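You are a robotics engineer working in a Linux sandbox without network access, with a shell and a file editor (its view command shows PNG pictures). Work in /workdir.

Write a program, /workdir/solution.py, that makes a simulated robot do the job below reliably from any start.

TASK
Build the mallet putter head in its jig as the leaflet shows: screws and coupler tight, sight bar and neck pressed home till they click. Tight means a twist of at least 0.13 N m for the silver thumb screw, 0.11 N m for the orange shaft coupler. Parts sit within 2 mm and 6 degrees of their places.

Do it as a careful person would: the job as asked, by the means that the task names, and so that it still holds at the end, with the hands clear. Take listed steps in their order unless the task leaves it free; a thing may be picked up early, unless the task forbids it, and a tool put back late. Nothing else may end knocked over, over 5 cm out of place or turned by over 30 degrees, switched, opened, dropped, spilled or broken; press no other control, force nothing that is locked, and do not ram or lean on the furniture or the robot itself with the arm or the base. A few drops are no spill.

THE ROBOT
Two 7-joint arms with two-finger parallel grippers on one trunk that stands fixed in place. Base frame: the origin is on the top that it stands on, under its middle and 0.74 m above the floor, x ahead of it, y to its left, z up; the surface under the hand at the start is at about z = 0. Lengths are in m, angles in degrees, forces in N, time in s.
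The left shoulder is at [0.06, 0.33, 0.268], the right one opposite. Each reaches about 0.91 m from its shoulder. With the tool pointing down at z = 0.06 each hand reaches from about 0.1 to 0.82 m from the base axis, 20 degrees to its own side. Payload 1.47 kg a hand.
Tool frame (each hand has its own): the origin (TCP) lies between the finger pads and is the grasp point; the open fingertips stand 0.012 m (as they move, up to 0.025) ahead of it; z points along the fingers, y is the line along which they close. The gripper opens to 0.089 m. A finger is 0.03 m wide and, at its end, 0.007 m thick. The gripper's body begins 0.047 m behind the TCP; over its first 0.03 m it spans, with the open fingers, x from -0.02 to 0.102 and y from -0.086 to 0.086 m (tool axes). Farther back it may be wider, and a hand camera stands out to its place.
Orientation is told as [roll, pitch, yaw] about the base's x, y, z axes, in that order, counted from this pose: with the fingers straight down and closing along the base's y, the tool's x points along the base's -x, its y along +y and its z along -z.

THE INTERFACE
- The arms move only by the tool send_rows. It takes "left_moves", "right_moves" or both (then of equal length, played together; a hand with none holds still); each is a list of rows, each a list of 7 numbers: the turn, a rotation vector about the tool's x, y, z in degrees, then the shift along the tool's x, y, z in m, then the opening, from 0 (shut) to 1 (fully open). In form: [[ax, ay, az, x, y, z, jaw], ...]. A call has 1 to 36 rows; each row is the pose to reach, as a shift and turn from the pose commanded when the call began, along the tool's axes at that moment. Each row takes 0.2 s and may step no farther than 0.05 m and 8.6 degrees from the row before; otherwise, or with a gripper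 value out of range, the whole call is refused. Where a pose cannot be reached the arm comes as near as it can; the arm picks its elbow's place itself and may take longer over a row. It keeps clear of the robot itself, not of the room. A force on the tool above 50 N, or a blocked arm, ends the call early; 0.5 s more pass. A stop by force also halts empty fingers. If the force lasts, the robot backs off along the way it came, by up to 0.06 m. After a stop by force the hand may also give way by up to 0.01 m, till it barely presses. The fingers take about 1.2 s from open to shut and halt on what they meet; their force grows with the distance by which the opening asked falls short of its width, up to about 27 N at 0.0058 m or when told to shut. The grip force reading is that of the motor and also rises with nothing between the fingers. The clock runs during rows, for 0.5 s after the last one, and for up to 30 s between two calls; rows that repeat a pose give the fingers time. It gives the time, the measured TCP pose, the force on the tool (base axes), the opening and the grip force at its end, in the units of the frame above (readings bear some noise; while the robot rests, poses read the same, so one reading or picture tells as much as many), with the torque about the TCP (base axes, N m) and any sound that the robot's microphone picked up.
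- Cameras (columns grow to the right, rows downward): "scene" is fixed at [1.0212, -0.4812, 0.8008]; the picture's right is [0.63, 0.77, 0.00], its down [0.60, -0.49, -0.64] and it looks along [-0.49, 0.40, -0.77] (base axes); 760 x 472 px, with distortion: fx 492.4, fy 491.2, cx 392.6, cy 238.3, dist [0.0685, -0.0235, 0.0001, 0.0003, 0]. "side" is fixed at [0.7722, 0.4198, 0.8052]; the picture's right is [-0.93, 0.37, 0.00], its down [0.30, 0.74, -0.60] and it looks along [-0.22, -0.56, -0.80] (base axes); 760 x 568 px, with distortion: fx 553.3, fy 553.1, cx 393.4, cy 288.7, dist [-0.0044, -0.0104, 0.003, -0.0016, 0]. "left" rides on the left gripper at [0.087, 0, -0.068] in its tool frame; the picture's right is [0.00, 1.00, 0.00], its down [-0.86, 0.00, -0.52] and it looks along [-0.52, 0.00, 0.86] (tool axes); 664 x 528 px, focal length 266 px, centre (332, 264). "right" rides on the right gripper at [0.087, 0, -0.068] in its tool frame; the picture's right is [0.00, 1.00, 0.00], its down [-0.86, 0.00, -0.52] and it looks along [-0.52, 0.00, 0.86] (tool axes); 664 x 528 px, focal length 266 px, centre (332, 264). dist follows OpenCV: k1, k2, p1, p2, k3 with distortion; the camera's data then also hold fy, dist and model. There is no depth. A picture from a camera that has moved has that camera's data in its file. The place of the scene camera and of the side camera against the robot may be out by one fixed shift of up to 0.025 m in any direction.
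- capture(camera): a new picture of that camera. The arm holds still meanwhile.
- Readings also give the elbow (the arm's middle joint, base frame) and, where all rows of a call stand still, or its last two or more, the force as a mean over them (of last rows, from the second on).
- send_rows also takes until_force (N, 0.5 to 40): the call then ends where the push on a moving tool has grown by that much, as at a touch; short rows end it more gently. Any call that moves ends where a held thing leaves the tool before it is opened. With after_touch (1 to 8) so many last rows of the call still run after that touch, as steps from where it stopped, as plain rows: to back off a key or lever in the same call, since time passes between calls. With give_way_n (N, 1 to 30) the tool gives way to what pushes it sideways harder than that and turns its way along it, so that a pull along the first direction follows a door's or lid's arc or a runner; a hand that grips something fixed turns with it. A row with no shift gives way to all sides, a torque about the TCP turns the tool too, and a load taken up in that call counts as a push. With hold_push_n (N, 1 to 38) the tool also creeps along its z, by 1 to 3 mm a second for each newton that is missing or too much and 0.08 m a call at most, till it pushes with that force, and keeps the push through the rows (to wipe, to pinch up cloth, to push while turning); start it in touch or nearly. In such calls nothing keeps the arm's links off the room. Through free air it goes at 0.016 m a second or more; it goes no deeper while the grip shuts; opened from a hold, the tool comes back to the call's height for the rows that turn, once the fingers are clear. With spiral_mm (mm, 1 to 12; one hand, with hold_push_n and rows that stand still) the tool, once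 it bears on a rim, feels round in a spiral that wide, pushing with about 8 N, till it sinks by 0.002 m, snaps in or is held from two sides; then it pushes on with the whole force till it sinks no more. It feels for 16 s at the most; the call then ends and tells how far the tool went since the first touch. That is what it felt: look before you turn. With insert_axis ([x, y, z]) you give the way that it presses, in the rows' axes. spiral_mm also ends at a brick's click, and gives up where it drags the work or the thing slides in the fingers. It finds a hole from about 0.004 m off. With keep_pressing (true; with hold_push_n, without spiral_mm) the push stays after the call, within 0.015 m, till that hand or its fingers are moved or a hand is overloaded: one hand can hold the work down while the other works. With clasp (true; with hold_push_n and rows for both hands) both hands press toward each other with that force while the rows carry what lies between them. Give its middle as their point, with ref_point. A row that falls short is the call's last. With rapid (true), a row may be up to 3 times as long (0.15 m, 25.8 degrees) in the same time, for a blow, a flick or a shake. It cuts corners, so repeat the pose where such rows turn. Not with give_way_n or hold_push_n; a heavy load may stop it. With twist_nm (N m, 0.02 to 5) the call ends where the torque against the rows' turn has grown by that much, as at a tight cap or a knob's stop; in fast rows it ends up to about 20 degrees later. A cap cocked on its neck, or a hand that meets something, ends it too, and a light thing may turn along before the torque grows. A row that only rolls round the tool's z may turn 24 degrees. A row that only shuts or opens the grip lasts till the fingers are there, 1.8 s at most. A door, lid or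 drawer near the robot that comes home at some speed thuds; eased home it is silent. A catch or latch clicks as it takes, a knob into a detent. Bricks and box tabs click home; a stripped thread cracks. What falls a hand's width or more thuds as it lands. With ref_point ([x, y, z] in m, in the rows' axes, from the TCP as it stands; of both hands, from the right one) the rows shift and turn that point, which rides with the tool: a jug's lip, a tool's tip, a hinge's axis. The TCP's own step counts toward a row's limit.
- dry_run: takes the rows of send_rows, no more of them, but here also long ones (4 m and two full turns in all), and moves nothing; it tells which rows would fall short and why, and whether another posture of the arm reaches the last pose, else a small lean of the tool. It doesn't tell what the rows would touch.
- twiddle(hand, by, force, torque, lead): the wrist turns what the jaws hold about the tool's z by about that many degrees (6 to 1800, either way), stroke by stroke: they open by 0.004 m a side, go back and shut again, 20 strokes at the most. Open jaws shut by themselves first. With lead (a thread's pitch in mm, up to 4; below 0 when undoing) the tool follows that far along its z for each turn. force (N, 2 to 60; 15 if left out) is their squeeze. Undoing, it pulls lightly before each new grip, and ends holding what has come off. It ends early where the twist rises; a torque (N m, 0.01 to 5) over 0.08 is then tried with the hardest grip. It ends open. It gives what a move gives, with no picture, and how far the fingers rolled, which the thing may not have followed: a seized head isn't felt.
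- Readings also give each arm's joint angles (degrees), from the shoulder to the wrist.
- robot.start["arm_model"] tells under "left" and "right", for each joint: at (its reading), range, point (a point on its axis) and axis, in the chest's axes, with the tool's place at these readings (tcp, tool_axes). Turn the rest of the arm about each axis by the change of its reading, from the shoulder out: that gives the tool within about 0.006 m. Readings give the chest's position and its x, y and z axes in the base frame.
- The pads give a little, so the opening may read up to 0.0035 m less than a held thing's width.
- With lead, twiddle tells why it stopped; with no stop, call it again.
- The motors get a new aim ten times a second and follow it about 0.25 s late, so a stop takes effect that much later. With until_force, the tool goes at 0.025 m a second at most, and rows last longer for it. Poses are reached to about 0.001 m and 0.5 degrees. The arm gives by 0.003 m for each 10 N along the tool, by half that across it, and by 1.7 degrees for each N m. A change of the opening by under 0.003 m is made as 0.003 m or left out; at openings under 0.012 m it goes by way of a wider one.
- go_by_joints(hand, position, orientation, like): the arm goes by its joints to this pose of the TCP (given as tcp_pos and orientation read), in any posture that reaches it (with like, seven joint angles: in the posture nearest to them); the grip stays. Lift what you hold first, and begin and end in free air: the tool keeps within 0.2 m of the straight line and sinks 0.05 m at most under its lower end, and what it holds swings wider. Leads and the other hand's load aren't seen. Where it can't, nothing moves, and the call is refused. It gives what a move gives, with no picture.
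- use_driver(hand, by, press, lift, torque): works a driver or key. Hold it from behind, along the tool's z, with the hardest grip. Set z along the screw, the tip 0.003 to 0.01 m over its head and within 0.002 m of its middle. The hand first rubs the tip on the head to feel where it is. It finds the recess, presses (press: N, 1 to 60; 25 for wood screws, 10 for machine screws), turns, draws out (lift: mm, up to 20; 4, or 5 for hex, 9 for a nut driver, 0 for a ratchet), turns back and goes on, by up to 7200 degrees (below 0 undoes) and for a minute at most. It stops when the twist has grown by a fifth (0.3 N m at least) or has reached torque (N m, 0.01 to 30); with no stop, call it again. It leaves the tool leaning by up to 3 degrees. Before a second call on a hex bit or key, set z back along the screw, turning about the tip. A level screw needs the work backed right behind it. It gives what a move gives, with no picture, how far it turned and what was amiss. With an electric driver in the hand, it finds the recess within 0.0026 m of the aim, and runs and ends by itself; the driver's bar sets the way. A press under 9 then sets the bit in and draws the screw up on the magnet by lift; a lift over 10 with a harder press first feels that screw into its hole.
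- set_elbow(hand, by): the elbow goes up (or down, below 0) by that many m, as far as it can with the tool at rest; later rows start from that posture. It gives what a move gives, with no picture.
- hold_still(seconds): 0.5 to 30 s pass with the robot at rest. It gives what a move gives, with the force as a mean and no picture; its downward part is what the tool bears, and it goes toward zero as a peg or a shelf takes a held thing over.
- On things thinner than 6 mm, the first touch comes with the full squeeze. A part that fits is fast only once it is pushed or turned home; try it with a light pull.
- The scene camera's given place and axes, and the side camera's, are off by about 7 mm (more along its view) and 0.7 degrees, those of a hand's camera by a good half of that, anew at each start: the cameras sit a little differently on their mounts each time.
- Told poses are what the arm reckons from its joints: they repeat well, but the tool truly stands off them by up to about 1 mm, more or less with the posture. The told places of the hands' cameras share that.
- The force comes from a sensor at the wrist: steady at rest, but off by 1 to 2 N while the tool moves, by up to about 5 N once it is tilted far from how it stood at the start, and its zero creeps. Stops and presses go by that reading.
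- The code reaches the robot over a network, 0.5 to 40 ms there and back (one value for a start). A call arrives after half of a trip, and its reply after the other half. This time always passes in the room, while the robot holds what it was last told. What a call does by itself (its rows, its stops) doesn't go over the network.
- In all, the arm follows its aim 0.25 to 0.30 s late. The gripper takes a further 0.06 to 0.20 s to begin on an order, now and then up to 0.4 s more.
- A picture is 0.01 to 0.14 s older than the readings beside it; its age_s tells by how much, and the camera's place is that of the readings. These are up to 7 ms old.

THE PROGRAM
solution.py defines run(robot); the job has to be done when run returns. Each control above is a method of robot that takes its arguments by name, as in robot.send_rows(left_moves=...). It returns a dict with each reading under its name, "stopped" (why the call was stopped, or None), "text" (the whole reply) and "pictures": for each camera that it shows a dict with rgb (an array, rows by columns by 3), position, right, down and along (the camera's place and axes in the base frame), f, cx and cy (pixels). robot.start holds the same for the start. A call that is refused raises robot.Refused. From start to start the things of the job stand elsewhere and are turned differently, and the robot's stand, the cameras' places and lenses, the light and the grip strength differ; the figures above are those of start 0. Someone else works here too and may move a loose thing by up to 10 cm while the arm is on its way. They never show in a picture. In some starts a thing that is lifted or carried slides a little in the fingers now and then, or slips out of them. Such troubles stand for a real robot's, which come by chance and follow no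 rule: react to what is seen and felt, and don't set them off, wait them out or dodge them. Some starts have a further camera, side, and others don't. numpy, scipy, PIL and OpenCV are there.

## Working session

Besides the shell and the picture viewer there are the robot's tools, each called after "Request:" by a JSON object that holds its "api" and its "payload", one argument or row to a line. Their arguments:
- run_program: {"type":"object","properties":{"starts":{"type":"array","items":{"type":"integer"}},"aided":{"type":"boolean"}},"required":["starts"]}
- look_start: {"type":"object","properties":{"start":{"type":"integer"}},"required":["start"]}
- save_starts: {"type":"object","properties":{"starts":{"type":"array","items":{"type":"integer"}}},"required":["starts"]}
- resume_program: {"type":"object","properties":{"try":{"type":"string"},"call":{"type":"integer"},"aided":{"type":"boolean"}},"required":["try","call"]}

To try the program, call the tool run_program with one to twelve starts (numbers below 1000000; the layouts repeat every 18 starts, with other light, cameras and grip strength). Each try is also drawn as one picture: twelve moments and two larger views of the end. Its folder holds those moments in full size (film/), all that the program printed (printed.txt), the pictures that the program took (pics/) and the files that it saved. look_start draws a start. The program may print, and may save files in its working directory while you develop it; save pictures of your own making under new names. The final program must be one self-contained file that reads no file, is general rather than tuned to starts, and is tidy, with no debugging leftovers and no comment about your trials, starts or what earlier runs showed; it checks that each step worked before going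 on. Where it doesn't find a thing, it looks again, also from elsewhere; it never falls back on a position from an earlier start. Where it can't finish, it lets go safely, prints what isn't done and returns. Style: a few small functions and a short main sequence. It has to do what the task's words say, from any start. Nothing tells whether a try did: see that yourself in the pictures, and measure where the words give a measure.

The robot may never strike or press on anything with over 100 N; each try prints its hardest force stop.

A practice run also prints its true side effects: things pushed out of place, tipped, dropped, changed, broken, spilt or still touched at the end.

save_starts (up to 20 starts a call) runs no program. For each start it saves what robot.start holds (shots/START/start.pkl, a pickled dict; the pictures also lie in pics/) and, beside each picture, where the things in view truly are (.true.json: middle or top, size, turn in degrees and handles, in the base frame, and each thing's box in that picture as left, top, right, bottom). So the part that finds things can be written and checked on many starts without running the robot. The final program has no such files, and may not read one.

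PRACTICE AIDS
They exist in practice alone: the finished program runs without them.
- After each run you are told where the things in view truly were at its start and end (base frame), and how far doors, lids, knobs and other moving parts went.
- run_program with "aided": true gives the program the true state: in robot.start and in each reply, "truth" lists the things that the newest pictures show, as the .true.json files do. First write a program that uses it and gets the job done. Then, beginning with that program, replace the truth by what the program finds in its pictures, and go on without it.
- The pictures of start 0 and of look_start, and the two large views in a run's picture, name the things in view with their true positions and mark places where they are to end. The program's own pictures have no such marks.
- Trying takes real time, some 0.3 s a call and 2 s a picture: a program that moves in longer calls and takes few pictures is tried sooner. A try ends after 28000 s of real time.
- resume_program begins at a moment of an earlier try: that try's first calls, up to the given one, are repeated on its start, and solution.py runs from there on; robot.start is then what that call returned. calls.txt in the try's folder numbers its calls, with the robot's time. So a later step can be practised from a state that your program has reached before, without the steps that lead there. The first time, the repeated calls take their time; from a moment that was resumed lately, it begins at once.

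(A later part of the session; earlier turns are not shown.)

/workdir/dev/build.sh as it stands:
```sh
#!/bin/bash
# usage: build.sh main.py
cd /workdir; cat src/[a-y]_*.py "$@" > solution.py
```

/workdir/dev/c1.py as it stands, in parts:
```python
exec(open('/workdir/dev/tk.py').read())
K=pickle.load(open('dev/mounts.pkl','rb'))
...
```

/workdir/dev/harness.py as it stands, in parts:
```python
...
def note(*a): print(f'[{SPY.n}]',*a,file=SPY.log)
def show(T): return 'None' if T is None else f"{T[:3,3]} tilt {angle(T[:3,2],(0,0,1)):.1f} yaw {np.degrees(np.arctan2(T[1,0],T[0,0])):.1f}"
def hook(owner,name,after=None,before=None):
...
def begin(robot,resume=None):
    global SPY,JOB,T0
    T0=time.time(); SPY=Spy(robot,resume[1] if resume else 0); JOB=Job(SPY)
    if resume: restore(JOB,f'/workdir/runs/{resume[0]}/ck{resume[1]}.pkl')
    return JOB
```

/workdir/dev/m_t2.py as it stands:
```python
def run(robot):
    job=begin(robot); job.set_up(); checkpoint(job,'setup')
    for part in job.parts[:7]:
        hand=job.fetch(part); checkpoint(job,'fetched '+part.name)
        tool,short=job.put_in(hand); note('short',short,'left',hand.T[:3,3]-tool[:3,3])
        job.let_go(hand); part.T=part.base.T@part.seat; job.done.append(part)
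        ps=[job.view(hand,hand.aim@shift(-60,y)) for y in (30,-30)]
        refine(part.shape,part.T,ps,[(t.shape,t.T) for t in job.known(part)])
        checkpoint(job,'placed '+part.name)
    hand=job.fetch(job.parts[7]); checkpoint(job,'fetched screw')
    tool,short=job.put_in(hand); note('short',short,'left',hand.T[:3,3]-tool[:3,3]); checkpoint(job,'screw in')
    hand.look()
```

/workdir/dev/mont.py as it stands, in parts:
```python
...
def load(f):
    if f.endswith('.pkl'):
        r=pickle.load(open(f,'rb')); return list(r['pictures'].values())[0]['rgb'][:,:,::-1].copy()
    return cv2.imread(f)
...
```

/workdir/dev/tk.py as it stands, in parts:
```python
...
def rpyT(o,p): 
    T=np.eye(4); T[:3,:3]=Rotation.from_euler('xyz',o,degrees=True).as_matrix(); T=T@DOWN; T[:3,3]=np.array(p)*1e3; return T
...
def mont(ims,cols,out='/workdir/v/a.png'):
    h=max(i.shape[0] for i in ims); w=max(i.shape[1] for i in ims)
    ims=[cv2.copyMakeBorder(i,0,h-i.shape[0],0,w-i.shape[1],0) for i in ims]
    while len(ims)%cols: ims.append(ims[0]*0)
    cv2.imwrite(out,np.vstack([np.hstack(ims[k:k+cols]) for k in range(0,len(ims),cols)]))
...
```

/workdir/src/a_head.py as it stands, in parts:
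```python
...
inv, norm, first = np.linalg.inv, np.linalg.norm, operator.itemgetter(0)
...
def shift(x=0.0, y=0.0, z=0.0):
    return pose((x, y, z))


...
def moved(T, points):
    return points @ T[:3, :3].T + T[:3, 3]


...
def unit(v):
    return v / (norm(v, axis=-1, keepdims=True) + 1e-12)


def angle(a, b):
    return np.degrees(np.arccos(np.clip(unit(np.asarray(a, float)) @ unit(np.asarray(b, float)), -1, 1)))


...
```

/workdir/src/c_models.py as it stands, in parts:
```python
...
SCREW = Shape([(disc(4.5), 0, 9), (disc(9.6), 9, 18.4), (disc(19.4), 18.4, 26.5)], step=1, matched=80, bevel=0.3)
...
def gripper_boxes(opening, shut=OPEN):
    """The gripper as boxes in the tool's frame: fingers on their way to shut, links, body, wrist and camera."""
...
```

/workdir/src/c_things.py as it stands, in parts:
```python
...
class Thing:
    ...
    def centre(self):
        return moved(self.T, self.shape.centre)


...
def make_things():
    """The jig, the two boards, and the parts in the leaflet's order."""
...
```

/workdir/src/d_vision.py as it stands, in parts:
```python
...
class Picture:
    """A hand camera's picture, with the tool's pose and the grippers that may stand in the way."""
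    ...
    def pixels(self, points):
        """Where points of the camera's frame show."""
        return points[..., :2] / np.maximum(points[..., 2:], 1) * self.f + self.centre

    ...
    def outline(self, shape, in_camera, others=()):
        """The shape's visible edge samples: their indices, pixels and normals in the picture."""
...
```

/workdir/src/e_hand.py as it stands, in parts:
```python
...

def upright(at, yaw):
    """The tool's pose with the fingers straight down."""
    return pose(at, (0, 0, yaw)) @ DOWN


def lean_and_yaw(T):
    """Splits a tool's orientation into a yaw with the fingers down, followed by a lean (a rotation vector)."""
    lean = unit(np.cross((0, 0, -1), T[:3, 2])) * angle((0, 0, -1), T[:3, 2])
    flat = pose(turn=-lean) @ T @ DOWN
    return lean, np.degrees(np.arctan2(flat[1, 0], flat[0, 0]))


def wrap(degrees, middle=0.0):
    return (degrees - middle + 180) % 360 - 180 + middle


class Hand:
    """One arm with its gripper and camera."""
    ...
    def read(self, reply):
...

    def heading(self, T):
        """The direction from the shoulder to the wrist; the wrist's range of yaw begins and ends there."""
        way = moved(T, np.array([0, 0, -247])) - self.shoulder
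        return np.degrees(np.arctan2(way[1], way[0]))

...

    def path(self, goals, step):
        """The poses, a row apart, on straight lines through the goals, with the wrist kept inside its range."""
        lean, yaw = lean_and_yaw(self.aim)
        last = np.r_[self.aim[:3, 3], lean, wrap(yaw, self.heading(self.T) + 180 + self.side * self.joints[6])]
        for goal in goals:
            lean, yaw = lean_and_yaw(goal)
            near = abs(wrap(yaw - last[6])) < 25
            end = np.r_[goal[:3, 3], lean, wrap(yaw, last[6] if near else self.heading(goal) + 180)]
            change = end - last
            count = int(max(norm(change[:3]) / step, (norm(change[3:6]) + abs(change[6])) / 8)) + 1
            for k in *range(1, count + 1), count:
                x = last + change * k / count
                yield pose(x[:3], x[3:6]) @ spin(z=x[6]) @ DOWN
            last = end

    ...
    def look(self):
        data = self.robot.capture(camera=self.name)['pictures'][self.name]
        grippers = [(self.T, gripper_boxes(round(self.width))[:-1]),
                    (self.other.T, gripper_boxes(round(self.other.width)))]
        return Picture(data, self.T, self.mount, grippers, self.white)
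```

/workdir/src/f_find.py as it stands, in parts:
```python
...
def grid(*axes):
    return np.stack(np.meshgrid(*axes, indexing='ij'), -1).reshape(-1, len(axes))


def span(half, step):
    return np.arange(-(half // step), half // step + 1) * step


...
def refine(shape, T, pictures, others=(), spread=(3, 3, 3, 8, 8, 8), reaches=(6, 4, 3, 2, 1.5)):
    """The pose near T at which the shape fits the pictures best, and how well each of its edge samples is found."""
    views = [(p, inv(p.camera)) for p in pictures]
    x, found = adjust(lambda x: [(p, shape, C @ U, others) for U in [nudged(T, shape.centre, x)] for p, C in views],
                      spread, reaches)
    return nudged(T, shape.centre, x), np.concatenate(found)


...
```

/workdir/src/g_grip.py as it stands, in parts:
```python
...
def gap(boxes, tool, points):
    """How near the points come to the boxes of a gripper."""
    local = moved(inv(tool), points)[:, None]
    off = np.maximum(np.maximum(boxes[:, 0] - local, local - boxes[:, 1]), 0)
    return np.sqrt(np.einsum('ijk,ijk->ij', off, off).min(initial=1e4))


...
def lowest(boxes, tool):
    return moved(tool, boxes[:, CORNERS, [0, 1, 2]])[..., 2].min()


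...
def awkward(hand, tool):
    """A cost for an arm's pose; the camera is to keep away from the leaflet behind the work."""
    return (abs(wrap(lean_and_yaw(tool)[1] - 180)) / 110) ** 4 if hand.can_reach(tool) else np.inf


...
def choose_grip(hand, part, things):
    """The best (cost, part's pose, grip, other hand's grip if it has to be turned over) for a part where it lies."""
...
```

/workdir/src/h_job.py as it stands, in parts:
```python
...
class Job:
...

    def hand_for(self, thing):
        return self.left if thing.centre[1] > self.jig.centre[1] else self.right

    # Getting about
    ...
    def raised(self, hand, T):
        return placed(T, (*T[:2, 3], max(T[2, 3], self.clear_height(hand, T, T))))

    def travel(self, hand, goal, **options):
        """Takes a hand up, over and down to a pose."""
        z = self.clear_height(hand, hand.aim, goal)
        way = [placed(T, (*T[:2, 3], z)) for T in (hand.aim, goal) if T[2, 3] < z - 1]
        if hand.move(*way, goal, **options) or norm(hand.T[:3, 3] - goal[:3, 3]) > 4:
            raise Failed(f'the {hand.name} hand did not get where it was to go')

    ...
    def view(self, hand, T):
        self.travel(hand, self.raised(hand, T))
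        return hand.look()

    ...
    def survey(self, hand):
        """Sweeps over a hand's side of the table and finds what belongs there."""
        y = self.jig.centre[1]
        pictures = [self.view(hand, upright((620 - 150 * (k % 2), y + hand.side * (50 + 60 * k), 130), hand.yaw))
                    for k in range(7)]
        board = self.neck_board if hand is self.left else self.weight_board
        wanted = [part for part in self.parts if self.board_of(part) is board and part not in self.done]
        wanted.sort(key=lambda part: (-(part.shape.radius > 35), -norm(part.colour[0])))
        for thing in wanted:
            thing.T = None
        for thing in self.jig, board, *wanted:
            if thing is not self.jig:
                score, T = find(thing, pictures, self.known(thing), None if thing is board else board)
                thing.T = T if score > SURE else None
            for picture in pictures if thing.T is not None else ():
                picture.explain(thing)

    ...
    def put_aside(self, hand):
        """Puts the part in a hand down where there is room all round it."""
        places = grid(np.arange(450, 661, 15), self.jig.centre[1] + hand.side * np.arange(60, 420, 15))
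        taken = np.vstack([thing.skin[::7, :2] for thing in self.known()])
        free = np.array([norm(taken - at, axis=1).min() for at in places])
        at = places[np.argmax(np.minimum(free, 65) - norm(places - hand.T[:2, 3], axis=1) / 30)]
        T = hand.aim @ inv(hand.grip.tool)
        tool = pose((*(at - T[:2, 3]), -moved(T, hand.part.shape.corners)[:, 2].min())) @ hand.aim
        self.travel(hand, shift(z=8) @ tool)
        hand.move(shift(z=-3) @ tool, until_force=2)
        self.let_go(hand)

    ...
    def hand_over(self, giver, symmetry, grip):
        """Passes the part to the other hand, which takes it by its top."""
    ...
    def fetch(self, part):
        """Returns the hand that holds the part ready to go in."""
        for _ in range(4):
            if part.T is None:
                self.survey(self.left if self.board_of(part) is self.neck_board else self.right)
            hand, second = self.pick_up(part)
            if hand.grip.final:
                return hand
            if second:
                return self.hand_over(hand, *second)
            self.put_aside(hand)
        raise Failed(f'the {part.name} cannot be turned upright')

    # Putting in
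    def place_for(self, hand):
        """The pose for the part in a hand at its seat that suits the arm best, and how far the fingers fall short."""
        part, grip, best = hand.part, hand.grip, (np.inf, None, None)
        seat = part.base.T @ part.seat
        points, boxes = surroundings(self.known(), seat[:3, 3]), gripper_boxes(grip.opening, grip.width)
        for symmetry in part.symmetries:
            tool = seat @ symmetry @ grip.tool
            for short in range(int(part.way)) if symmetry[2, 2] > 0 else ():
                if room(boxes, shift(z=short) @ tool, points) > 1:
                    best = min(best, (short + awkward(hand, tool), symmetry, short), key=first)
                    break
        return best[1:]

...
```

```bash
cd /workdir; python3 - <<'E'
s=open('src/e_hand.py').read()
a=s.index("    def heading("); b=s.index("    def path(")
s=s[:a]+'''    def arm(self, T):
        """The way from the shoulder to the wrist."""
        return moved(T, np.array([0, 0, -247])) - self.shoulder

    def heading(self, T):
        """The arm's direction; the wrist's range of yaw begins and ends there."""
        return np.degrees(np.arctan2(*self.arm(T)[1::-1]))

    def can_reach(self, T):
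        return 280 < norm(self.arm(T)) < REACH and abs(wrap(lean_and_yaw(T)[1] - self.heading(T) - 180)) < 160

    def within_reach(self, T):
        """The pose, drawn toward the shoulder if it is too far out."""
        way = self.arm(T)
        excess = max(norm(way[:2]) - np.sqrt((REACH - 3) ** 2 - way[2] ** 2), 0)
        return shift(*-excess * unit(way[:2])) @ T

'''+s[b:]
s=s.replace("def upright(","REACH = 715\n\n\ndef upright(")
open('src/e_hand.py','w').write(s)
s=open('src/h_job.py').read()
s=s.replace("self.travel(hand, self.raised(hand, T))","self.travel(hand, hand.within_reach(self.raised(hand, T)))")
s=s.replace("(-(part.shape.radius > 35), -norm(part.colour[0]))","(part.shape.radius < 35, -norm(part.colour[0]))")
s=s.replace('''    def hand_for(self, thing):
        return self.left if thing.centre[1] > self.jig.centre[1] else self.right
''','''    def hand_for(self, part):
        """The hand that has to stretch least for the part and its seat."""
        tools = [upright(at, 0) for at in (part.centre, moved(part.base.T @ part.seat, part.shape.centre))]
        return min(self.hands, key=lambda hand: max(norm(hand.arm(tool)) for tool in tools))
''')
s=s.replace('''        places = grid(np.arange(450, 661, 15), self.jig.centre[1] + hand.side * np.arange(60, 420, 15))
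''','''        hands = self.hands if hand.grip.final else [hand]
        places = np.array([at for at in grid(np.arange(430, 661, 15), span(600, 15), [90])
                           if all(norm(h.arm(upright(at, 0))) < REACH - 50 for h in hands)])[:, :2]
''')
s=s.replace('''            if hand.grip.final:
                return hand
            if second:
                return self.hand_over(hand, *second)
            self.put_aside(hand)''','''            if second:
                hand = self.hand_over(hand, *second)
            if hand.grip.final and self.place_for(hand)[0] is not None:
                return hand
            self.put_aside(hand)''')
s=s.replace("short + awkward(hand, tool), symmetry","short + awkward(hand, shift(z=part.way + 8) @ tool), symmetry")
open('src/h_job.py','w').write(s)
E
dev/build.sh dev/harness.py dev/m_t2.py; python3 -c "import solution"
```

```text
(no output)
```

Request:
{"api": "run_program", "payload": {
  "starts": [0,2]
}}

```text
start 0: the program ran to its end; ended at 341 s after 261 calls; force stops 0; side effects: pt screw is still touched; picture: runs/009_start0/film.png
truly, at the start (base frame, m): gold putter weight middle [0.637, -0.423, 0.017], turned -144.0 degrees; gold putter weight middle [0.597, -0.428, 0.017], turned -12.0 degrees; blue putter weight middle [0.572, -0.28, 0.017], turned 167.0 degrees; blue putter weight middle [0.535, -0.424, 0.017], turned -112.0 degrees; white face insert middle [0.617, -0.274, 0.017], turned 91.0 degrees; red damper strip middle [0.499, -0.451, 0.017], turned -82.0 degrees; green crown plate middle [0.492, -0.19, 0.02], turned 31.0 degrees; black ferrule middle [0.486, 0.22, 0.018], turned -176.0 degrees; silver thumb screw middle [0.624, 0.211, 0.019], turned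 130.0 degrees; silver thumb screw middle [0.532, 0.067, 0.019], turned 38.0 degrees; white sight bar middle [0.576, 0.14, 0.015], turned -86.0 degrees; gray putter neck middle [0.517, 0.165, 0.05], turned 90.0 degrees; orange shaft coupler middle [0.671, 0.238, 0.009], turned 160.0 degrees; putter leaflet middle [0.245, -0.021, 0.133], turned 103.0 degrees; putter weight board middle [0.561, -0.32, 0.008], turned 91.0 degrees; putter neck board middle [0.55, 0.165, 0.012], turned 90.0 degrees
truly, at the end (base frame, m): gold putter weight middle [0.543, -0.1, 0.023], turned -155.0 degrees; gold putter weight middle [0.542, -0.02, 0.023], turned -10.0 degrees; blue putter weight middle [0.499, -0.043, 0.023], turned -159.0 degrees; blue putter weight middle [0.499, -0.078, 0.023], turned -147.0 degrees; white face insert middle [0.566, -0.06, 0.023], turned 90.0 degrees; red damper strip middle [0.556, -0.061, 0.023], turned -90.0 degrees; green crown plate middle [0.528, -0.06, 0.038], turned 90.0 degrees; black ferrule middle [0.486, 0.22, 0.018], turned -176.0 degrees; silver thumb screw middle [0.517, -0.096, 0.044], turned -1.0 degrees; silver thumb screw middle [0.532, 0.067, 0.019], turned 38.0 degrees; white sight bar middle [0.576, 0.14, 0.015], turned -86.0 degrees; gray putter neck middle [0.517, 0.165, 0.05], turned 90.0 degrees; orange shaft coupler middle [0.671, 0.238, 0.009], turned 160.0 degrees; mallet head middle [0.527, -0.06, 0.023], turned 90.0 degrees; putter jig middle [0.53, -0.06, 0.01], turned 90.0 degrees; putter weight board middle [0.561, -0.32, 0.008], turned 91.0 degrees

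start 2: the program crashed; ended at 326 s after 239 calls; force stops 0; side effects: none; picture: runs/009_start2/film.png
truly, at the start (base frame, m): gold putter weight middle [0.562, -0.299, 0.017], turned 64.0 degrees; gold putter weight middle [0.502, -0.293, 0.017], turned 154.0 degrees; blue putter weight middle [0.459, -0.317, 0.008], turned -101.0 degrees; blue putter weight middle [0.618, -0.291, 0.017], turned -23.0 degrees; white face insert middle [0.585, -0.099, 0.017], turned -102.0 degrees; red damper strip middle [0.48, -0.029, 0.008], turned 2.0 degrees; green crown plate middle [0.513, -0.113, 0.023], turned 92.0 degrees; black ferrule middle [0.483, 0.217, 0.018], turned 7.0 degrees; silver thumb screw middle [0.535, 0.358, 0.019], turned -41.0 degrees; silver thumb screw middle [0.503, 0.191, 0.01], turned 56.0 degrees; white sight bar middle [0.498, 0.408, 0.015], turned 70.0 degrees; gray putter neck middle [0.52, 0.311, 0.05], turned 89.0 degrees; orange shaft coupler middle [0.497, 0.364, 0.019], turned -99.0 degrees; putter leaflet middle [0.241, 0.073, 0.133], turned 91.0 degrees; putter weight board middle [0.547, -0.179, 0.008], turned 92.0 degrees; mallet head middle [0.527, 0.09, 0.023], turned 90.0 degrees
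truly, at the end (base frame, m): gold putter weight middle [0.542, 0.13, 0.023], turned 63.0 degrees; gold putter weight middle [0.542, 0.05, 0.023], turned 152.0 degrees; blue putter weight middle [0.499, 0.106, 0.023], turned -90.0 degrees; blue putter weight middle [0.499, 0.073, 0.023], turned -71.0 degrees; white face insert middle [0.566, 0.09, 0.023], turned 90.0 degrees; red damper strip middle [0.556, 0.09, 0.023], turned 90.0 degrees; green crown plate middle [0.527, 0.09, 0.038], turned 90.0 degrees; black ferrule middle [0.483, 0.217, 0.018], turned 7.0 degrees; silver thumb screw middle [0.535, 0.358, 0.019], turned -41.0 degrees; silver thumb screw middle [0.503, 0.191, 0.01], turned 56.0 degrees; white sight bar middle [0.498, 0.408, 0.015], turned 70.0 degrees; gray putter neck middle [0.52, 0.311, 0.05], turned 89.0 degrees; orange shaft coupler middle [0.497, 0.364, 0.019], turned -99.0 degrees; mallet head middle [0.527, 0.09, 0.023], turned 90.0 degrees; putter jig middle [0.53, 0.09, 0.01], turned 90.0 degrees; putter neck board middle [0.554, 0.31, 0.012], turned 89.0 degrees
Traceback (most recent call last):
  File "solution.py", line 1139, in run
    hand=job.fetch(job.parts[7]); checkpoint(job,'fetched screw')
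  File "solution.py", line 1034, in fetch
    hand, second = self.pick_up(part)
                   ~~~~~~~~~~~~^^^^^^
  File "solution.py", line 975, in pick_up
    self.close_on(hand, part, T, grip)
    ~~~~~~~~~~~~~^^^^^^^^^^^^^^^^^^^^^
  File "solution.py", line 963, in close_on
    raise Failed(f'the fingers missed the {part.name}')
<run_path>.Failed: the fingers missed the thumb screw
```

```bash
cd /workdir; grep '^\[' runs/009_start0/log.txt | cut -c1-190; tail -42 runs/009_start0/log.txt | grep -v '^\[' | cut -c1-230
```

```text
[8] find jig 0.81 [530.3 -60.3  -0.5] tilt 0.1 yaw -0.0
[30] find weight board 0.69 [ 560.9 -319.7   -1.2] tilt 0.2 yaw 1.1
[30] find crown 0.73 [ 494.7 -193.    14.1] tilt 13.6 yaw -60.1
[30] find damper 0.89 [ 498.2 -451.1    8. ] tilt 3.0 yaw 7.8
[30] find blue weight 0.91 [ 534.8 -424.3    8.1] tilt 1.6 yaw -175.8
[30] find blue weight 0.90 [ 572.  -280.4    8.4] tilt 1.5 yaw -61.9
[30] find gold weight 0.88 [ 637.  -423.5    8.2] tilt 3.9 yaw -174.6
[30] find gold weight 0.59 [ 596.8 -428.1    8.3] tilt 0.7 yaw -150.3
[30] find face insert 0.64 [ 615.2 -273.6    8.2] tilt 1.6 yaw 1.3
[35] find jig 0.85 [528.3 -61.4  -0.4] tilt 0.9 yaw -0.1
[57] find neck board 0.62 [549.7 164.6  -1.5] tilt 0.3 yaw -0.1
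[57] find neck 0.52 [509.5 165.   10.3] tilt 0.4 yaw 1.4
[57] find ferrule 0.65 [485.5 219.6   7.8] tilt 1.2 yaw -73.0
[57] find coupler 0.77 [676.6 253.4   7.8] tilt 91.8 yaw 124.4
[57] find sight bar 0.72 [575.3 140.2   8.1] tilt 1.7 yaw -176.0
[57] find thumb screw 0.55 [632.  201.2  20.2] tilt 96.8 yaw -52.8
[57] find thumb screw 0.55 [520.7  58.6  20. ] tilt 95.4 yaw -146.9
[58] CHECKPOINT setup real 145 cpu 38
[58] grip face insert 0.4 w8+8 tilt0 at[ 1.5  0.  33. ] final=True -> None
[64] locate face insert 0.59 [ 615.2 -273.9    8.1] tilt 0.8 yaw 1.2 moved [ 0.2 -0.4 -0.1]
[64] grip face insert 0.4 w8+8 tilt0 at[ 1.5  0.  33. ] final=True -> None
[68] CHECKPOINT fetched face insert real 163 cpu 39
[74] refine in put_in share 0.53 n=2997 moved [ 0.5 -0.1  0.4] [ 0.5 -0.3  0. ] [529.8 -60.3  -0.7] tilt 0.3 yaw 0.1
[76] short 10 left [-0.3 -0.4 10.2]
[82] refine in run share 0.76 n=149 moved [ 0.2 -0.1  0.8] [ 0.3 -0.7 -0. ] [564.7 -60.3  13.9] tilt 0.5 yaw 0.1
[82] CHECKPOINT placed face insert real 188 cpu 39
[82] grip damper 0.4 w5+8 tilt0 at[ 0.   0.  32.8] final=True -> None
[88] locate damper 0.88 [ 499.6 -450.8    7.9] tilt 1.0 yaw 8.2 moved [ 0.8  0.3 -0.1]
[88] grip damper 0.3 w5+8 tilt0 at[ 0.   0.  32.8] final=True -> None
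[92] CHECKPOINT fetched damper real 204 cpu 40
[98] refine in put_in share 0.57 n=2875 moved [-0.3  0.  -0.1] [ 0.2 -0.3 -0. ] [529.7 -60.3  -0.9] tilt 0.1 yaw 0.0
[100] short 11 left [-0.4 -0.3 10.6]
[106] refine in run share 0.48 n=138 moved [-0.5  0.5  1. ] [ 0.2 -1.5  0.1] [555.1 -59.7  14.2] tilt 1.6 yaw 0.2
[106] CHECKPOINT placed damper real 228 cpu 41
[106] grip blue weight 0.0 w16+8 tilt0 at[ 0.   0.  33.2] final=True -> None
[112] locate blue weight 0.81 [ 535.2 -424.2    8.2] tilt 2.8 yaw -162.3 moved [0.3 0.3 0.1]
[112] grip blue weight 0.0 w16+8 tilt0 at[ 0.   0.  33.2] final=True -> None
[116] CHECKPOINT fetched blue weight real 245 cpu 42
[122] refine in put_in share 0.65 n=2489 moved [0.3 0.1 0. ] [-0.1 -0.2  0. ] [530.  -60.2  -0.9] tilt 0.3 yaw 0.1
[124] short 9 left [-0.3 -0.   9.8]
[130] refine in run share 0.51 n=51 moved [-0.1 -0.   1.4] [ 4.  -2.8  0.2] [499.2 -76.7  14.4] tilt 5.0 yaw 0.2
[130] CHECKPOINT placed blue weight real 269 cpu 42
[130] grip blue weight 0.0 w16+8 tilt0 at[ 0.   0.  33.2] final=True -> None
[136] locate blue weight 0.83 [ 572.9 -280.4    8.2] tilt 2.9 yaw 111.0 moved [ 0.3 -0.1 -0.2]
[136] grip blue weight 0.0 w16+8 tilt0 at[ 0.   0.  33.2] final=True -> None
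[140] CHECKPOINT fetched blue weight real 285 cpu 43
[146] refine in put_in share 0.60 n=2403 moved [0.1 0.2 0.2] [ 0.1  0.1 -0.1] [530.1 -60.   -0.7] tilt 0.2 yaw 0.0
[148] short 10 left [-0.2 -0.1 10.7]
[154] refine in run share 0.41 n=51 moved [0.4 0.1 1.2] [-0.3  3.3 -0. ] [499.  -43.   14.4] tilt 3.1 yaw -0.0
[154] CHECKPOINT placed blue weight real 313 cpu 44
[154] grip gold weight 0.1 w16+8 tilt0 at[ 0.   0.  33.2] final=True -> None
[160] locate gold weight 0.82 [ 637.1 -423.1    8. ] tilt 2.4 yaw 123.1 moved [ 0.5  0.2 -0.2]
[160] grip gold weight 0.0 w16+8 tilt0 at[ 0.   0.  33.2] final=True -> None
[164] CHECKPOINT fetched gold weight real 330 cpu 45
[170] refine in put_in share 0.57 n=2954 moved [-0.2 -0.1 -0.2] [-0.  -0.1  0.1] [529.9 -60.2  -0.9] tilt 0.3 yaw 0.1
[172] short 10 left [ 0.1  0.1 10.3]
[178] refine in run share 0.59 n=74 moved [-0.   0.  -1.7] [-2.6 -3.5 -0.2] [ 542.4 -100.5   11.6] tilt 4.6 yaw -0.0
[178] CHECKPOINT placed gold weight real 354 cpu 45
[178] grip gold weight 0.0 w16+8 tilt0 at[ 0.   0.  33.2] final=True -> None
[184] locate gold weight 0.85 [ 597.5 -428.1    8.2] tilt 2.9 yaw 11.7 moved [ 0.4 -0.2 -0.2]
[184] grip gold weight 0.0 w16+8 tilt0 at[ 0.   0.  33.2] final=True -> None
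[188] CHECKPOINT fetched gold weight real 371 cpu 46
[194] refine in put_in share 0.48 n=2959 moved [ 0.2 -0.1  0.1] [-0.   0.2 -0.1] [530.  -60.3  -0.8] tilt 0.2 yaw 0.0
[196] short 9 left [0.1 0.  9.4]
[202] refine in run share 0.46 n=51 moved [ 0.3 -0.3  1.9] [-0.4  4.9  0.1] [541.6 -20.6  15.1] tilt 4.8 yaw 0.1
[202] CHECKPOINT placed gold weight real 399 cpu 47
[202] grip crown 0.9 w11.6+8 tilt0 at[-4.   0.  29.6] final=True -> None
[208] locate crown 0.64 [ 494.6 -193.    13.6] tilt 13.1 yaw -60.4 moved [ 0.  -0.  -0.5]
[208] grip crown 0.8 w11.6+8 tilt0 at[-4.   0.  29.6] final=True -> None
[212] CHECKPOINT fetched crown real 417 cpu 49
[218] refine in put_in share 0.43 n=2810 moved [-0.2  0.  -0.2] [ 0.2 -0.1  0.1] [529.9 -60.2  -0.9] tilt 0.2 yaw 0.1
[220] short 0 left [0.9 0.1 0.6]
[226] refine in run share 0.63 n=597 moved [1.1 0.4 0.2] [ 0.2  0.2 -0.1] [530.8 -59.8  30.2] tilt 0.3 yaw 0.1
[226] CHECKPOINT placed crown real 448 cpu 49
[227] grip thumb screw 5.7 w9.6+8 tilt90 at[-20.   0.   1.] final=False -> w19.4+8 tilt0 at[ 0.   0.  43.5] final=True
[233] locate thumb screw 0.52 [632.6 200.9  20.6] tilt 98.4 yaw -53.2 moved [ 0.4 -0.5  0. ]
[233] grip thumb screw 5.8 w9.6+8 tilt90 at[-20.   0.   1.] final=False -> w19.4+8 tilt0 at[ 0.   0.  43.5] final=True
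[245] refine in hand_over share 0.53 n=336 moved [-0.3 -0.2  0.4] [-4. -0. -1.] [534.5 -75.1 134.6] tilt 43.3 yaw -77.1
[252] CHECKPOINT fetched screw real 515 cpu 52
[258] refine in put_in share 0.65 n=1796 moved [0.2 0.1 0. ] [ 0.1  0.  -0. ] [530.1 -60.1  -0.9] tilt 0.3 yaw 0.1
[260] short 0 left [ 0.3 -0.2  6.1]
[260] CHECKPOINT screw in real 535 cpu 52
  219 t=277.9 send_rows r  p=[526.3 -60.9  67.1] o=[ -0.3   0.3 180. ] F=[ 0.2  0.3 -0.4] M=[-0.04, 0.04, 0.0] w=12.1/27.1
  220 t=279.0 send_rows r {'until_force': 4} p=[526.9 -60.2  60.2] o=[ -0.2   0.2 180. ] F=[-0.1  0.   1.7] M=[-0.12, 0.13, 0.02] w=12.1/27.0
  221 t=280.2 send_rows r  p=[527.1 -60.6  60.2] o=[   0.2    0.5 -180. ] F=[-0.6 -0.9  2.8] M=[-0.07, 0.04, 0.02] w=18.9/0.0
  222 t=281.3 send_rows r  p=[526.2 -60.5  84.5] o=[  0.2   0.5 180. ] F=[ 0.2  0.3 -0.1] M=[-0.04, 0.03, 0.0] w=19.2/0.0
  223 t=282.5 send_rows r  p=[465.7 -90.8  83.8] o=[  0.2   0.6 180. ] F=[ 0.3  0.5 -0.1] M=[-0.07, 0.05, -0.01] w=19.2/0.0
  225 t=283.7 send_rows r  p=[406.  -60.4  83.6] o=[   0.2    0.6 -180. ] F=[0.1 0.3 0. ] M=[-0.05, 0.03, -0.01] w=19.2/0.1
  227 t=286.9 send_rows r  p=[ 501.6 -431.2  228.7] o=[ 0.2 -0.3 90.3] F=[0.  0.5 0.1] M=[-0.06, 0.01, -0.01] w=19.2/0.0
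  228 t=291.9 send_rows l  p=[545.6 238.5 108.1] o=[  0.1   0.1 128.6] F=[0.  0.3 0.4] M=[-0.05, 0.0, 0.0] w=88.7/0.1
  230 t=293.6 send_rows l  p=[615.7 294.   73.8] o=[  0.1   0.1 128.6] F=[ 0.  -0.3  0.3] M=[0.05, 0.0, -0.01] w=88.7/0.0
  232 t=295.1 send_rows l  p=[623.2 211.2  95.5] o=[  0.1   0.1 128.6] F=[-0.4 -0.1  0.4] M=[0.02, -0.07, -0.01] w=88.7/0.0
  234 t=298.1 send_rows l  p=[627.4 207.4  64.7] o=[  0.5   8.2 129.9] F=[-0.1  0.1  0.8] M=[0.02, -0.02, 0.01] w=17.7/0.1
  235 t=299.9 send_rows l {'until_force': 5} p=[630.  204.1  40.9] o=[  0.5   8.2 129.9] F=[-0.3  0.5  0.1] M=[-0.06, -0.05, 0.01] w=17.7/0.0
  236 t=301.4 send_rows l  p=[629.9 204.2  40.7] o=[  0.4   8.7 129.9] F=[0.2 0.5 0.5] M=[-0.06, 0.04, -0.01] w=10.0/27.4
  237 t=302.8 send_rows l  p=[630.7 204.3  60.6] o=[  0.4   8.7 129.9] F=[ 0.   0.7 -0.4] M=[-0.1, -0.01, -0.01] w=10.0/27.0
  238 t=308.6 send_rows l  p=[530.6 -60.7 149.7] o=[  21.   -42.9 -104.7] F=[ 0.   1.  -0.7] M=[-0.09, -0.01, 0.03] w=10.0/26.9
  239 t=315.4 send_rows r  p=[ 511.  -167.9  224.7] o=[ 20.9  43.1 -75.6] F=[ 0.1 -0.4 -1.2] M=[0.17, -0.02, -0.02] w=88.7/0.1
  240 t=316.5 send_rows r  p=[ 555.  -169.7  194.4] o=[ 21.4  43.  -75.1] F=[ 0.1 -0.2 -1. ] M=[0.12, -0.03, -0.03] w=88.7/0.2
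  242 t=317.9 send_rows r  p=[ 486.2 -168.2  175.7] o=[ 21.1  43.4 -75.4] F=[ 0.3 -0.3 -1. ] M=[0.14, 0.0, -0.01] w=88.7/0.2
  244 t=319.9 send_rows r  p=[ 520.  -130.2  188.1] o=[ 20.9  42.8 -75. ] F=[-0.1 -0.3 -1.1] M=[0.15, -0.04, -0.04] w=88.7/0.0
  246 t=321.7 send_rows r  p=[ 522.2 -116.6  179.6] o=[ 19.6  39.4 -77.2] F=[ 0.2 -0.3 -0.9] M=[0.12, 0.0, 0.0] w=27.5/0.0
  247 t=324.0 send_rows r {'until_force': 5} p=[ 526.4 -104.3  167.4] o=[ 20.   39.  -76.9] F=[ 0.2 -0.2 -1.1] M=[0.13, -0.01, 0.0] w=27.5/0.2
  248 t=325.3 send_rows r  p=[ 526.1 -104.1  167.3] o=[ 20.   39.  -76.9] F=[-0.8 -0.3 -0.9] M=[0.09, 0.02, 0.0] w=18.9/26.8
  249 t=326.5 send_rows l  p=[530.5 -60.9 149.4] o=[  21.   -42.8 -104.7] F=[ 0.1  1.2 -0.3] M=[-0.11, 0.02, 0.01] w=17.7/0.0
  250 t=327.8 send_rows l  p=[522.9 -32.2 176.3] o=[  21.   -42.9 -104.6] F=[ 0.   0.7 -0.3] M=[-0.06, -0.01, 0.04] w=17.7/0.0
  251 t=329.0 send_rows l  p=[513.9   2.9 210.8] o=[  21.   -42.9 -104.6] F=[ 0.   1.1 -0.5] M=[-0.11, -0.01, 0.03] w=17.7/0.0
  252 t=331.1 send_rows l  p=[499.7 309.5 230.2] o=[ -0.1   0.  -89.8] F=[-0.2 -0.3  0.3] M=[0.05, -0.03, 0.0] w=17.7/0.0
  253 t=335.9 send_rows r  p=[ 457.3 -135.1   89.5] o=[ -0.2   0.3 179.9] F=[0.1 0.4 0.1] M=[-0.06, 0.01, 0.0] w=18.9/27.1
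  255 t=337.5 send_rows r  p=[456.9 -54.3  98.2] o=[ -0.2   0.3 179.9] F=[0.  0.2 0.2] M=[-0.03, 0.0, 0.0] w=18.9/26.8
  257 t=338.7 send_rows r  p=[517.3 -95.9  98.2] o=[  -0.2    0.2 -179.6] F=[ 0.   0.5 -0.1] M=[-0.07, 0.0, 0.0] w=18.9/27.4
  259 t=340.3 send_rows r  p=[517.2 -95.6  81.7] o=[  -0.2    0.2 -179.6] F=[0.1 0.5 0. ] M=[-0.07, 0.01, 0.01] w=18.9/27.3
  260 t=341.5 send_rows r {'until_force': 4} p=[517.5 -95.5  75. ] o=[  -0.1    0.2 -179.6] F=[0.6 0.9 0.2] M=[-0.1, 0.01, -0.02] w=18.9/26.9 stopped in row 2 (right hand): the force on the tool changed by as much as was asked; th
```

```bash
cd /workdir; grep '^\[' runs/009_start2/log.txt | grep -E 'find|locate|grip' | cut -c1-170; tail -8 runs/009_start2/log.txt | cut -c1-260; grep -hE 'until_force' runs/009_start[02]/log.txt | cut -c1-260 | grep -vE 'w=[0-9.]+/[0-9.]+$'
```

```text
[8] find jig 0.83 [530.2  90.7  -0.8] tilt 0.4 yaw -0.1
[30] find weight board 0.60 [ 547.2 -178.9   -1.2] tilt 0.1 yaw 2.2
[30] find crown 0.75 [ 515.8 -112.8   15.2] tilt 0.3 yaw 1.9
[30] find damper 1.01 [479.9 -27.7  -0.8] tilt 5.9 yaw -88.6
[30] find blue weight 0.90 [ 617.5 -291.6    8.3] tilt 0.9 yaw -75.1
[30] find blue weight 0.86 [ 458.3 -317.1   -1.6] tilt 0.4 yaw 124.1
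[30] find gold weight 0.87 [ 501.1 -292.7    8.1] tilt 2.7 yaw -149.9
[30] find gold weight 0.82 [ 561.9 -299.3    7.7] tilt 2.2 yaw 24.8
[30] find face insert 0.61 [586.1 -99.2   8.1] tilt 0.9 yaw 168.3
[35] find jig 0.80 [529.9  89.1  -0.9] tilt 0.4 yaw -0.3
[57] find neck board 0.66 [553.7 309.5  -0.7] tilt 0.2 yaw -1.4
[57] find neck 0.51 [513.7 310.7  11.4] tilt 0.3 yaw 0.4
[57] find ferrule 0.75 [482.6 217.1   8.3] tilt 0.3 yaw -37.5
[57] find coupler 0.86 [491.4 347.6  18.7] tilt 90.6 yaw -179.8
[57] find sight bar 0.88 [498.1 408.    8.5] tilt 1.0 yaw 160.1
[57] find thumb screw 0.60 [492.6 198.   11.3] tilt 96.1 yaw 138.4
[57] find thumb screw 0.57 [525.1 366.8  20.3] tilt 95.5 yaw 141.3
[58] grip face insert 0.3 w8+8 tilt0 at[ 1.5  0.  33. ] final=True -> None
[64] locate face insert 0.68 [586.5 -98.9   8. ] tilt 1.1 yaw 168.2 moved [ 0.4  0.5 -0.1]
[64] grip face insert 0.3 w8+8 tilt0 at[ 1.5  0.  33. ] final=True -> None
[83] grip damper 0.2 w5+8 tilt0 at[ 0.   0.  32.8] final=True -> None
[89] locate damper 0.97 [480.  -29.2  -0.2] tilt 0.4 yaw -88.3 moved [ 0.1 -0.8  0.6]
[89] grip damper 0.0 w5+8 tilt0 at[ 0.   0.  32.8] final=True -> None
[108] grip blue weight 0.0 w16+8 tilt0 at[ 0.   0.  33.2] final=True -> None
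[114] locate blue weight 0.82 [ 618.  -291.2    8.2] tilt 2.7 yaw -26.8 moved [ 0.   0.2 -0.2]
[114] grip blue weight 0.0 w16+8 tilt0 at[ 0.   0.  33.2] final=True -> None
[132] grip blue weight 0.7 w16+8 tilt0 at[ 5.   0.  33.2] final=True -> None
[138] locate blue weight 0.79 [ 459.3 -317.4   -1.2] tilt 2.9 yaw 11.6 moved [ 0.7 -0.2  0.4]
[138] grip blue weight 0.6 w16+8 tilt0 at[-5.   0.  33.2] final=True -> None
[156] grip gold weight 0.0 w16+8 tilt0 at[ 0.   0.  33.2] final=True -> None
[162] locate gold weight 0.84 [ 502.4 -292.6    8.6] tilt 3.6 yaw -26.8 moved [ 0.5 -0.1  0.6]
[162] grip gold weight 0.1 w16+8 tilt0 at[ 0.   0.  33.2] final=True -> None
[180] grip gold weight 0.0 w16+8 tilt0 at[ 0.   0.  33.2] final=True -> None
[186] locate gold weight 0.81 [ 562.1 -299.2    7.5] tilt 3.1 yaw 61.1 moved [ 0.1 -0.1 -0.3]
[186] grip gold weight 0.0 w16+8 tilt0 at[ 0.   0.  33.2] final=True -> None
[204] grip crown 0.0 w11.6+8 tilt0 at[-4.   0.  29.6] final=True -> None
[210] locate crown 0.72 [ 515.9 -113.    15. ] tilt 0.3 yaw 2.1 moved [ 0.2 -0.3 -0.2]
[210] grip crown 0.0 w11.6+8 tilt0 at[-4.   0.  29.6] final=True -> None
[229] grip thumb screw 30.6 w19.4+8 tilt72 at[26.4  0.  17.2] final=False -> None
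[235] locate thumb screw 0.67 [493.2 198.6  11.2] tilt 95.5 yaw 142.7 moved [ 0.3  0.3 -0. ]
[235] grip thumb screw 24.6 w19.4+8 tilt108 at[-23.6   0.   20.9] final=False -> None
  232 t=310.8 send_rows l  p=[475.1 269.8 127.1] o=[  0.1   0.  142.6] F=[-0.7  0.2  0.1] M=[-0.04, -0.1, -0.01] w=12.7/0.1
  234 t=312.4 send_rows l  p=[503.2 189.7  97. ] o=[  0.1   0.  142.6] F=[-0.7 -0.1  0. ] M=[0.0, -0.11, 0.0] w=12.7/0.0
[235] locate thumb screw 0.67 [493.2 198.6  11.2] tilt 95.5 yaw 142.7 moved [ 0.3  0.3 -0. ]
[235] grip thumb screw 24.6 w19.4+8 tilt108 at[-23.6   0.   20.9] final=False -> None
  236 t=322.5 send_rows l  p=[514.2 197.8  54.9] o=[ 15.2  11.8 146.8] F=[-0.2  0.8  0.5] M=[-0.1, -0.04, -0.01] w=26.8/0.1
  237 t=324.3 send_rows l {'until_force': 5} p=[515.2 190.4  34.4] o=[ 15.2  11.8 146.7] F=[-0.8  1.9  0.2] M=[-0.13, -0.06, 0.0] w=26.8/0.0 stopped in row 2 (left hand): the force on the tool changed by as much as was asked; the commanded pose now lies on the
  238 t=325.3 send_rows l  p=[515.5 190.4  34.7] o=[ 15.1  11.8 146.7] F=[-0.6  1.5  0.4] M=[-0.14, -0.06, 0.01] w=26.8/0.1
  239 t=326.2 send_rows l  p=[514.3 199.   61. ] o=[ 15.1  11.9 146.7] F=[-0.4  1.   0.7] M=[-0.12, -0.05, 0.0] w=26.8/0.0
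  260 t=341.5 send_rows r {'until_force': 4} p=[517.5 -95.5  75. ] o=[  -0.1    0.2 -179.6] F=[0.6 0.9 0.2] M=[-0.1, 0.01, -0.02] w=18.9/26.9 stopped in row 2 (right hand): the force on the tool changed by as much as was asked; the commanded pose now lies on t
  237 t=324.3 send_rows l {'until_force': 5} p=[515.2 190.4  34.4] o=[ 15.2  11.8 146.7] F=[-0.8  1.9  0.2] M=[-0.13, -0.06, 0.0] w=26.8/0.0 stopped in row 2 (left hand): the force on the tool changed by as much as was asked; the commanded pose now lies on the
```

```bash
cd /workdir; grep -h '^  260' runs/009_start0/log.txt; cat > dev/rv.py <<'E'
# run viewer helpers
exec(open('/workdir/dev/tk.py').read())
import os
TH=make_things()
def rd(run): return glob.glob(f'/workdir/runs/{run:03d}_*')[0] if isinstance(run,int) else '/workdir/runs/'+run
def P(run,n):
    d=rd(run); m=pickle.load(open(f'{d}/p{n}.pkl','rb')); m['rgb']=cv2.imread(f'{d}/p{n}.png')[:,:,::-1].copy()
    p=Picture(m,m['tool'],m['mount'],m['grippers'],m['white']); p.raw=m['rgb']; p.state=m['state']; p.hand=m['hand']; p.n=n; p.truth=m.get('truth'); return p
def world(st):
    for t,T in zip(TH,st['T']): t.T=T
    return TH
def cropat(p,at,r=30,size=400,items=()):
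    c=moved(inv(p.camera),np.array(at,float)); u=p.pixels(c); R=r*p.f/c[2]; s=size/(2*R)
    A=np.array([[s,0,size/2-s*u[0]],[0,s,size/2-s*u[1]]])
    im=cv2.warpAffine(p.raw[:,:,::-1],A,(size,size),flags=cv2.INTER_CUBIC)
    for it in items:
        idx,px,n=p.outline(it[0],inv(p.camera)@it[1],it[2] if len(it)>2 else ())
        for q in px@A[:,:2].T+A[:,2]: cv2.circle(im,tuple(np.int32(np.round(q*16))),14,(255,0,255),-1,cv2.LINE_AA,4)
    cv2.putText(im,str(p.n),(3,14),0,.5,(0,255,255),1)
    return im
def show(T): return 'None' if T is None else f"{T[:3,3]} tilt {angle(T[:3,2],(0,0,1)):.1f} yaw {np.degrees(np.arctan2(T[1,0],T[0,0])):.1f}"
E
cat > dev/t.py <<'E'
exec(open('/workdir/dev/rv.py').read())
ims=[cropat(P('009_start2',n),(503,191,10),45,400) for n in (231,233,235)]
ims+=[cropat(P('009_start0',n),(530,-85,146),30,400) for n in (241,243,245)]
ims+=[cropat(P('009_start0',n),(517,-95,50),35,400) for n in (254,258,261)]
mont(ims,3)
E
timeout 200 python3 dev/t.py
```

```text
  260 t=341.5 send_rows r {'until_force': 4} p=[517.5 -95.5  75. ] o=[  -0.1    0.2 -179.6] F=[0.6 0.9 0.2] M=[-0.1, 0.01, -0.02] w=18.9/26.9 stopped in row 2 (right hand): the force on the tool changed by as much as was asked; the commanded pose now lies on the row's line, as far along as the tool got
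```

View /workdir/v/a.png

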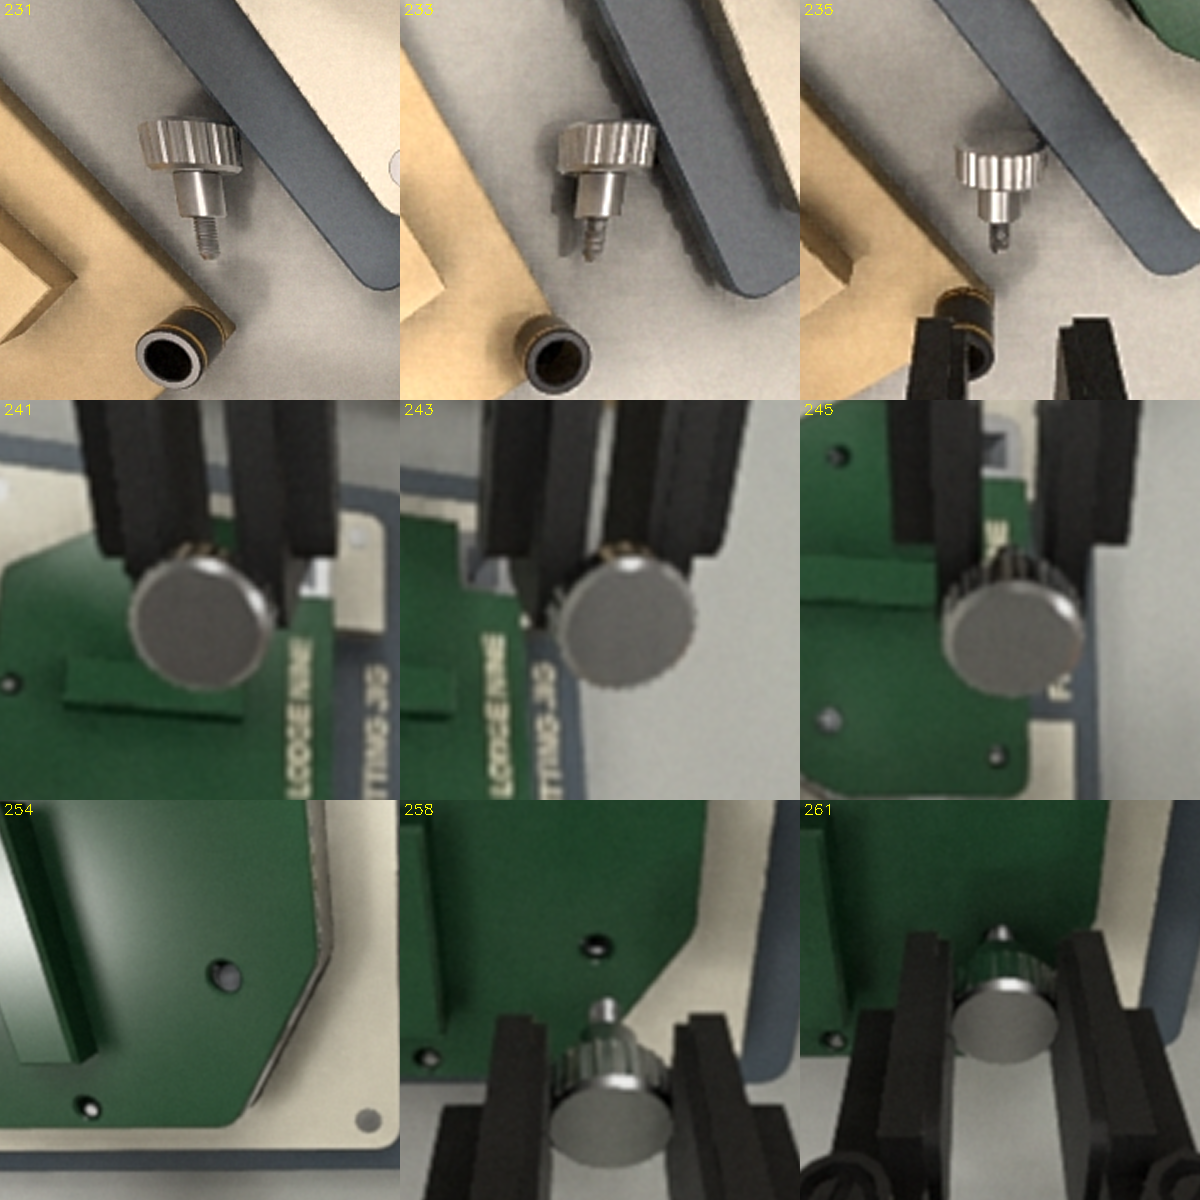

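```bash
cd /workdir; cat > dev/t.py <<'E'
exec(open('/workdir/dev/rv.py').read())
p=P('009_start2',235); th=world(p.state)
s=th[10]; s.T,f=refine(SCREW,s.T,[P('009_start2',n) for n in (231,233,235)]); print(show(s.T))
T=rpyT([15.2,11.8,146.7],[.5152,.1904,.0344])
B=gripper_boxes(26.8)
for t in th:
    if t.T is not None:
        g=[gap(B[k:k+1],T,t.skin) for k in range(len(B))]
        if min(g)<12: print(t.name,np.array(g))
print(lowest(B,T))
pk=pickle.load(open('shots/0/start.pkl','rb'))
class FakeRobot: start=pk
h=Hand(FakeRobot,'left'); c,U,g,_=choose_grip(h,s,[t for t in th if t.T is not None and t is not s]); print(c,(U@g.tool)[:3,3],lean_and_yaw(U@g.tool),g.opening)
E
timeout 200 python3 dev/t.py; ls runs/009_start2/film
```

```text
[493.16 198.62  11.12] tilt 95.4 yaw 139.7
jig [  2.45  19.54  34.1   52.76  10.42  24.79  42.5   60.02  67.74  96.71 100.    77.44]
neck board [ 30.96  32.7   43.27  57.05   2.96  10.94  13.44  26.49  42.04  59.45 100.    80.81]
thumb screw [  3.45  12.88  30.17  46.57   3.96  13.24  30.43  46.53  62.46  91.46 100.    91.74]
2.8290111795605064
25.39079372643205 [515.   189.4   31.89] (array([-19.08,  -1.63,  -0.  ]), np.float64(145.44523167044173)) 27.4
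00_0s.png
01_23s.png
02_58s.png
03_74s.png
04_105s.png
05_128s.png
06_152s.png
07_182s.png
08_214s.png
09_239s.png
10_281s.png
11_326s.png
```

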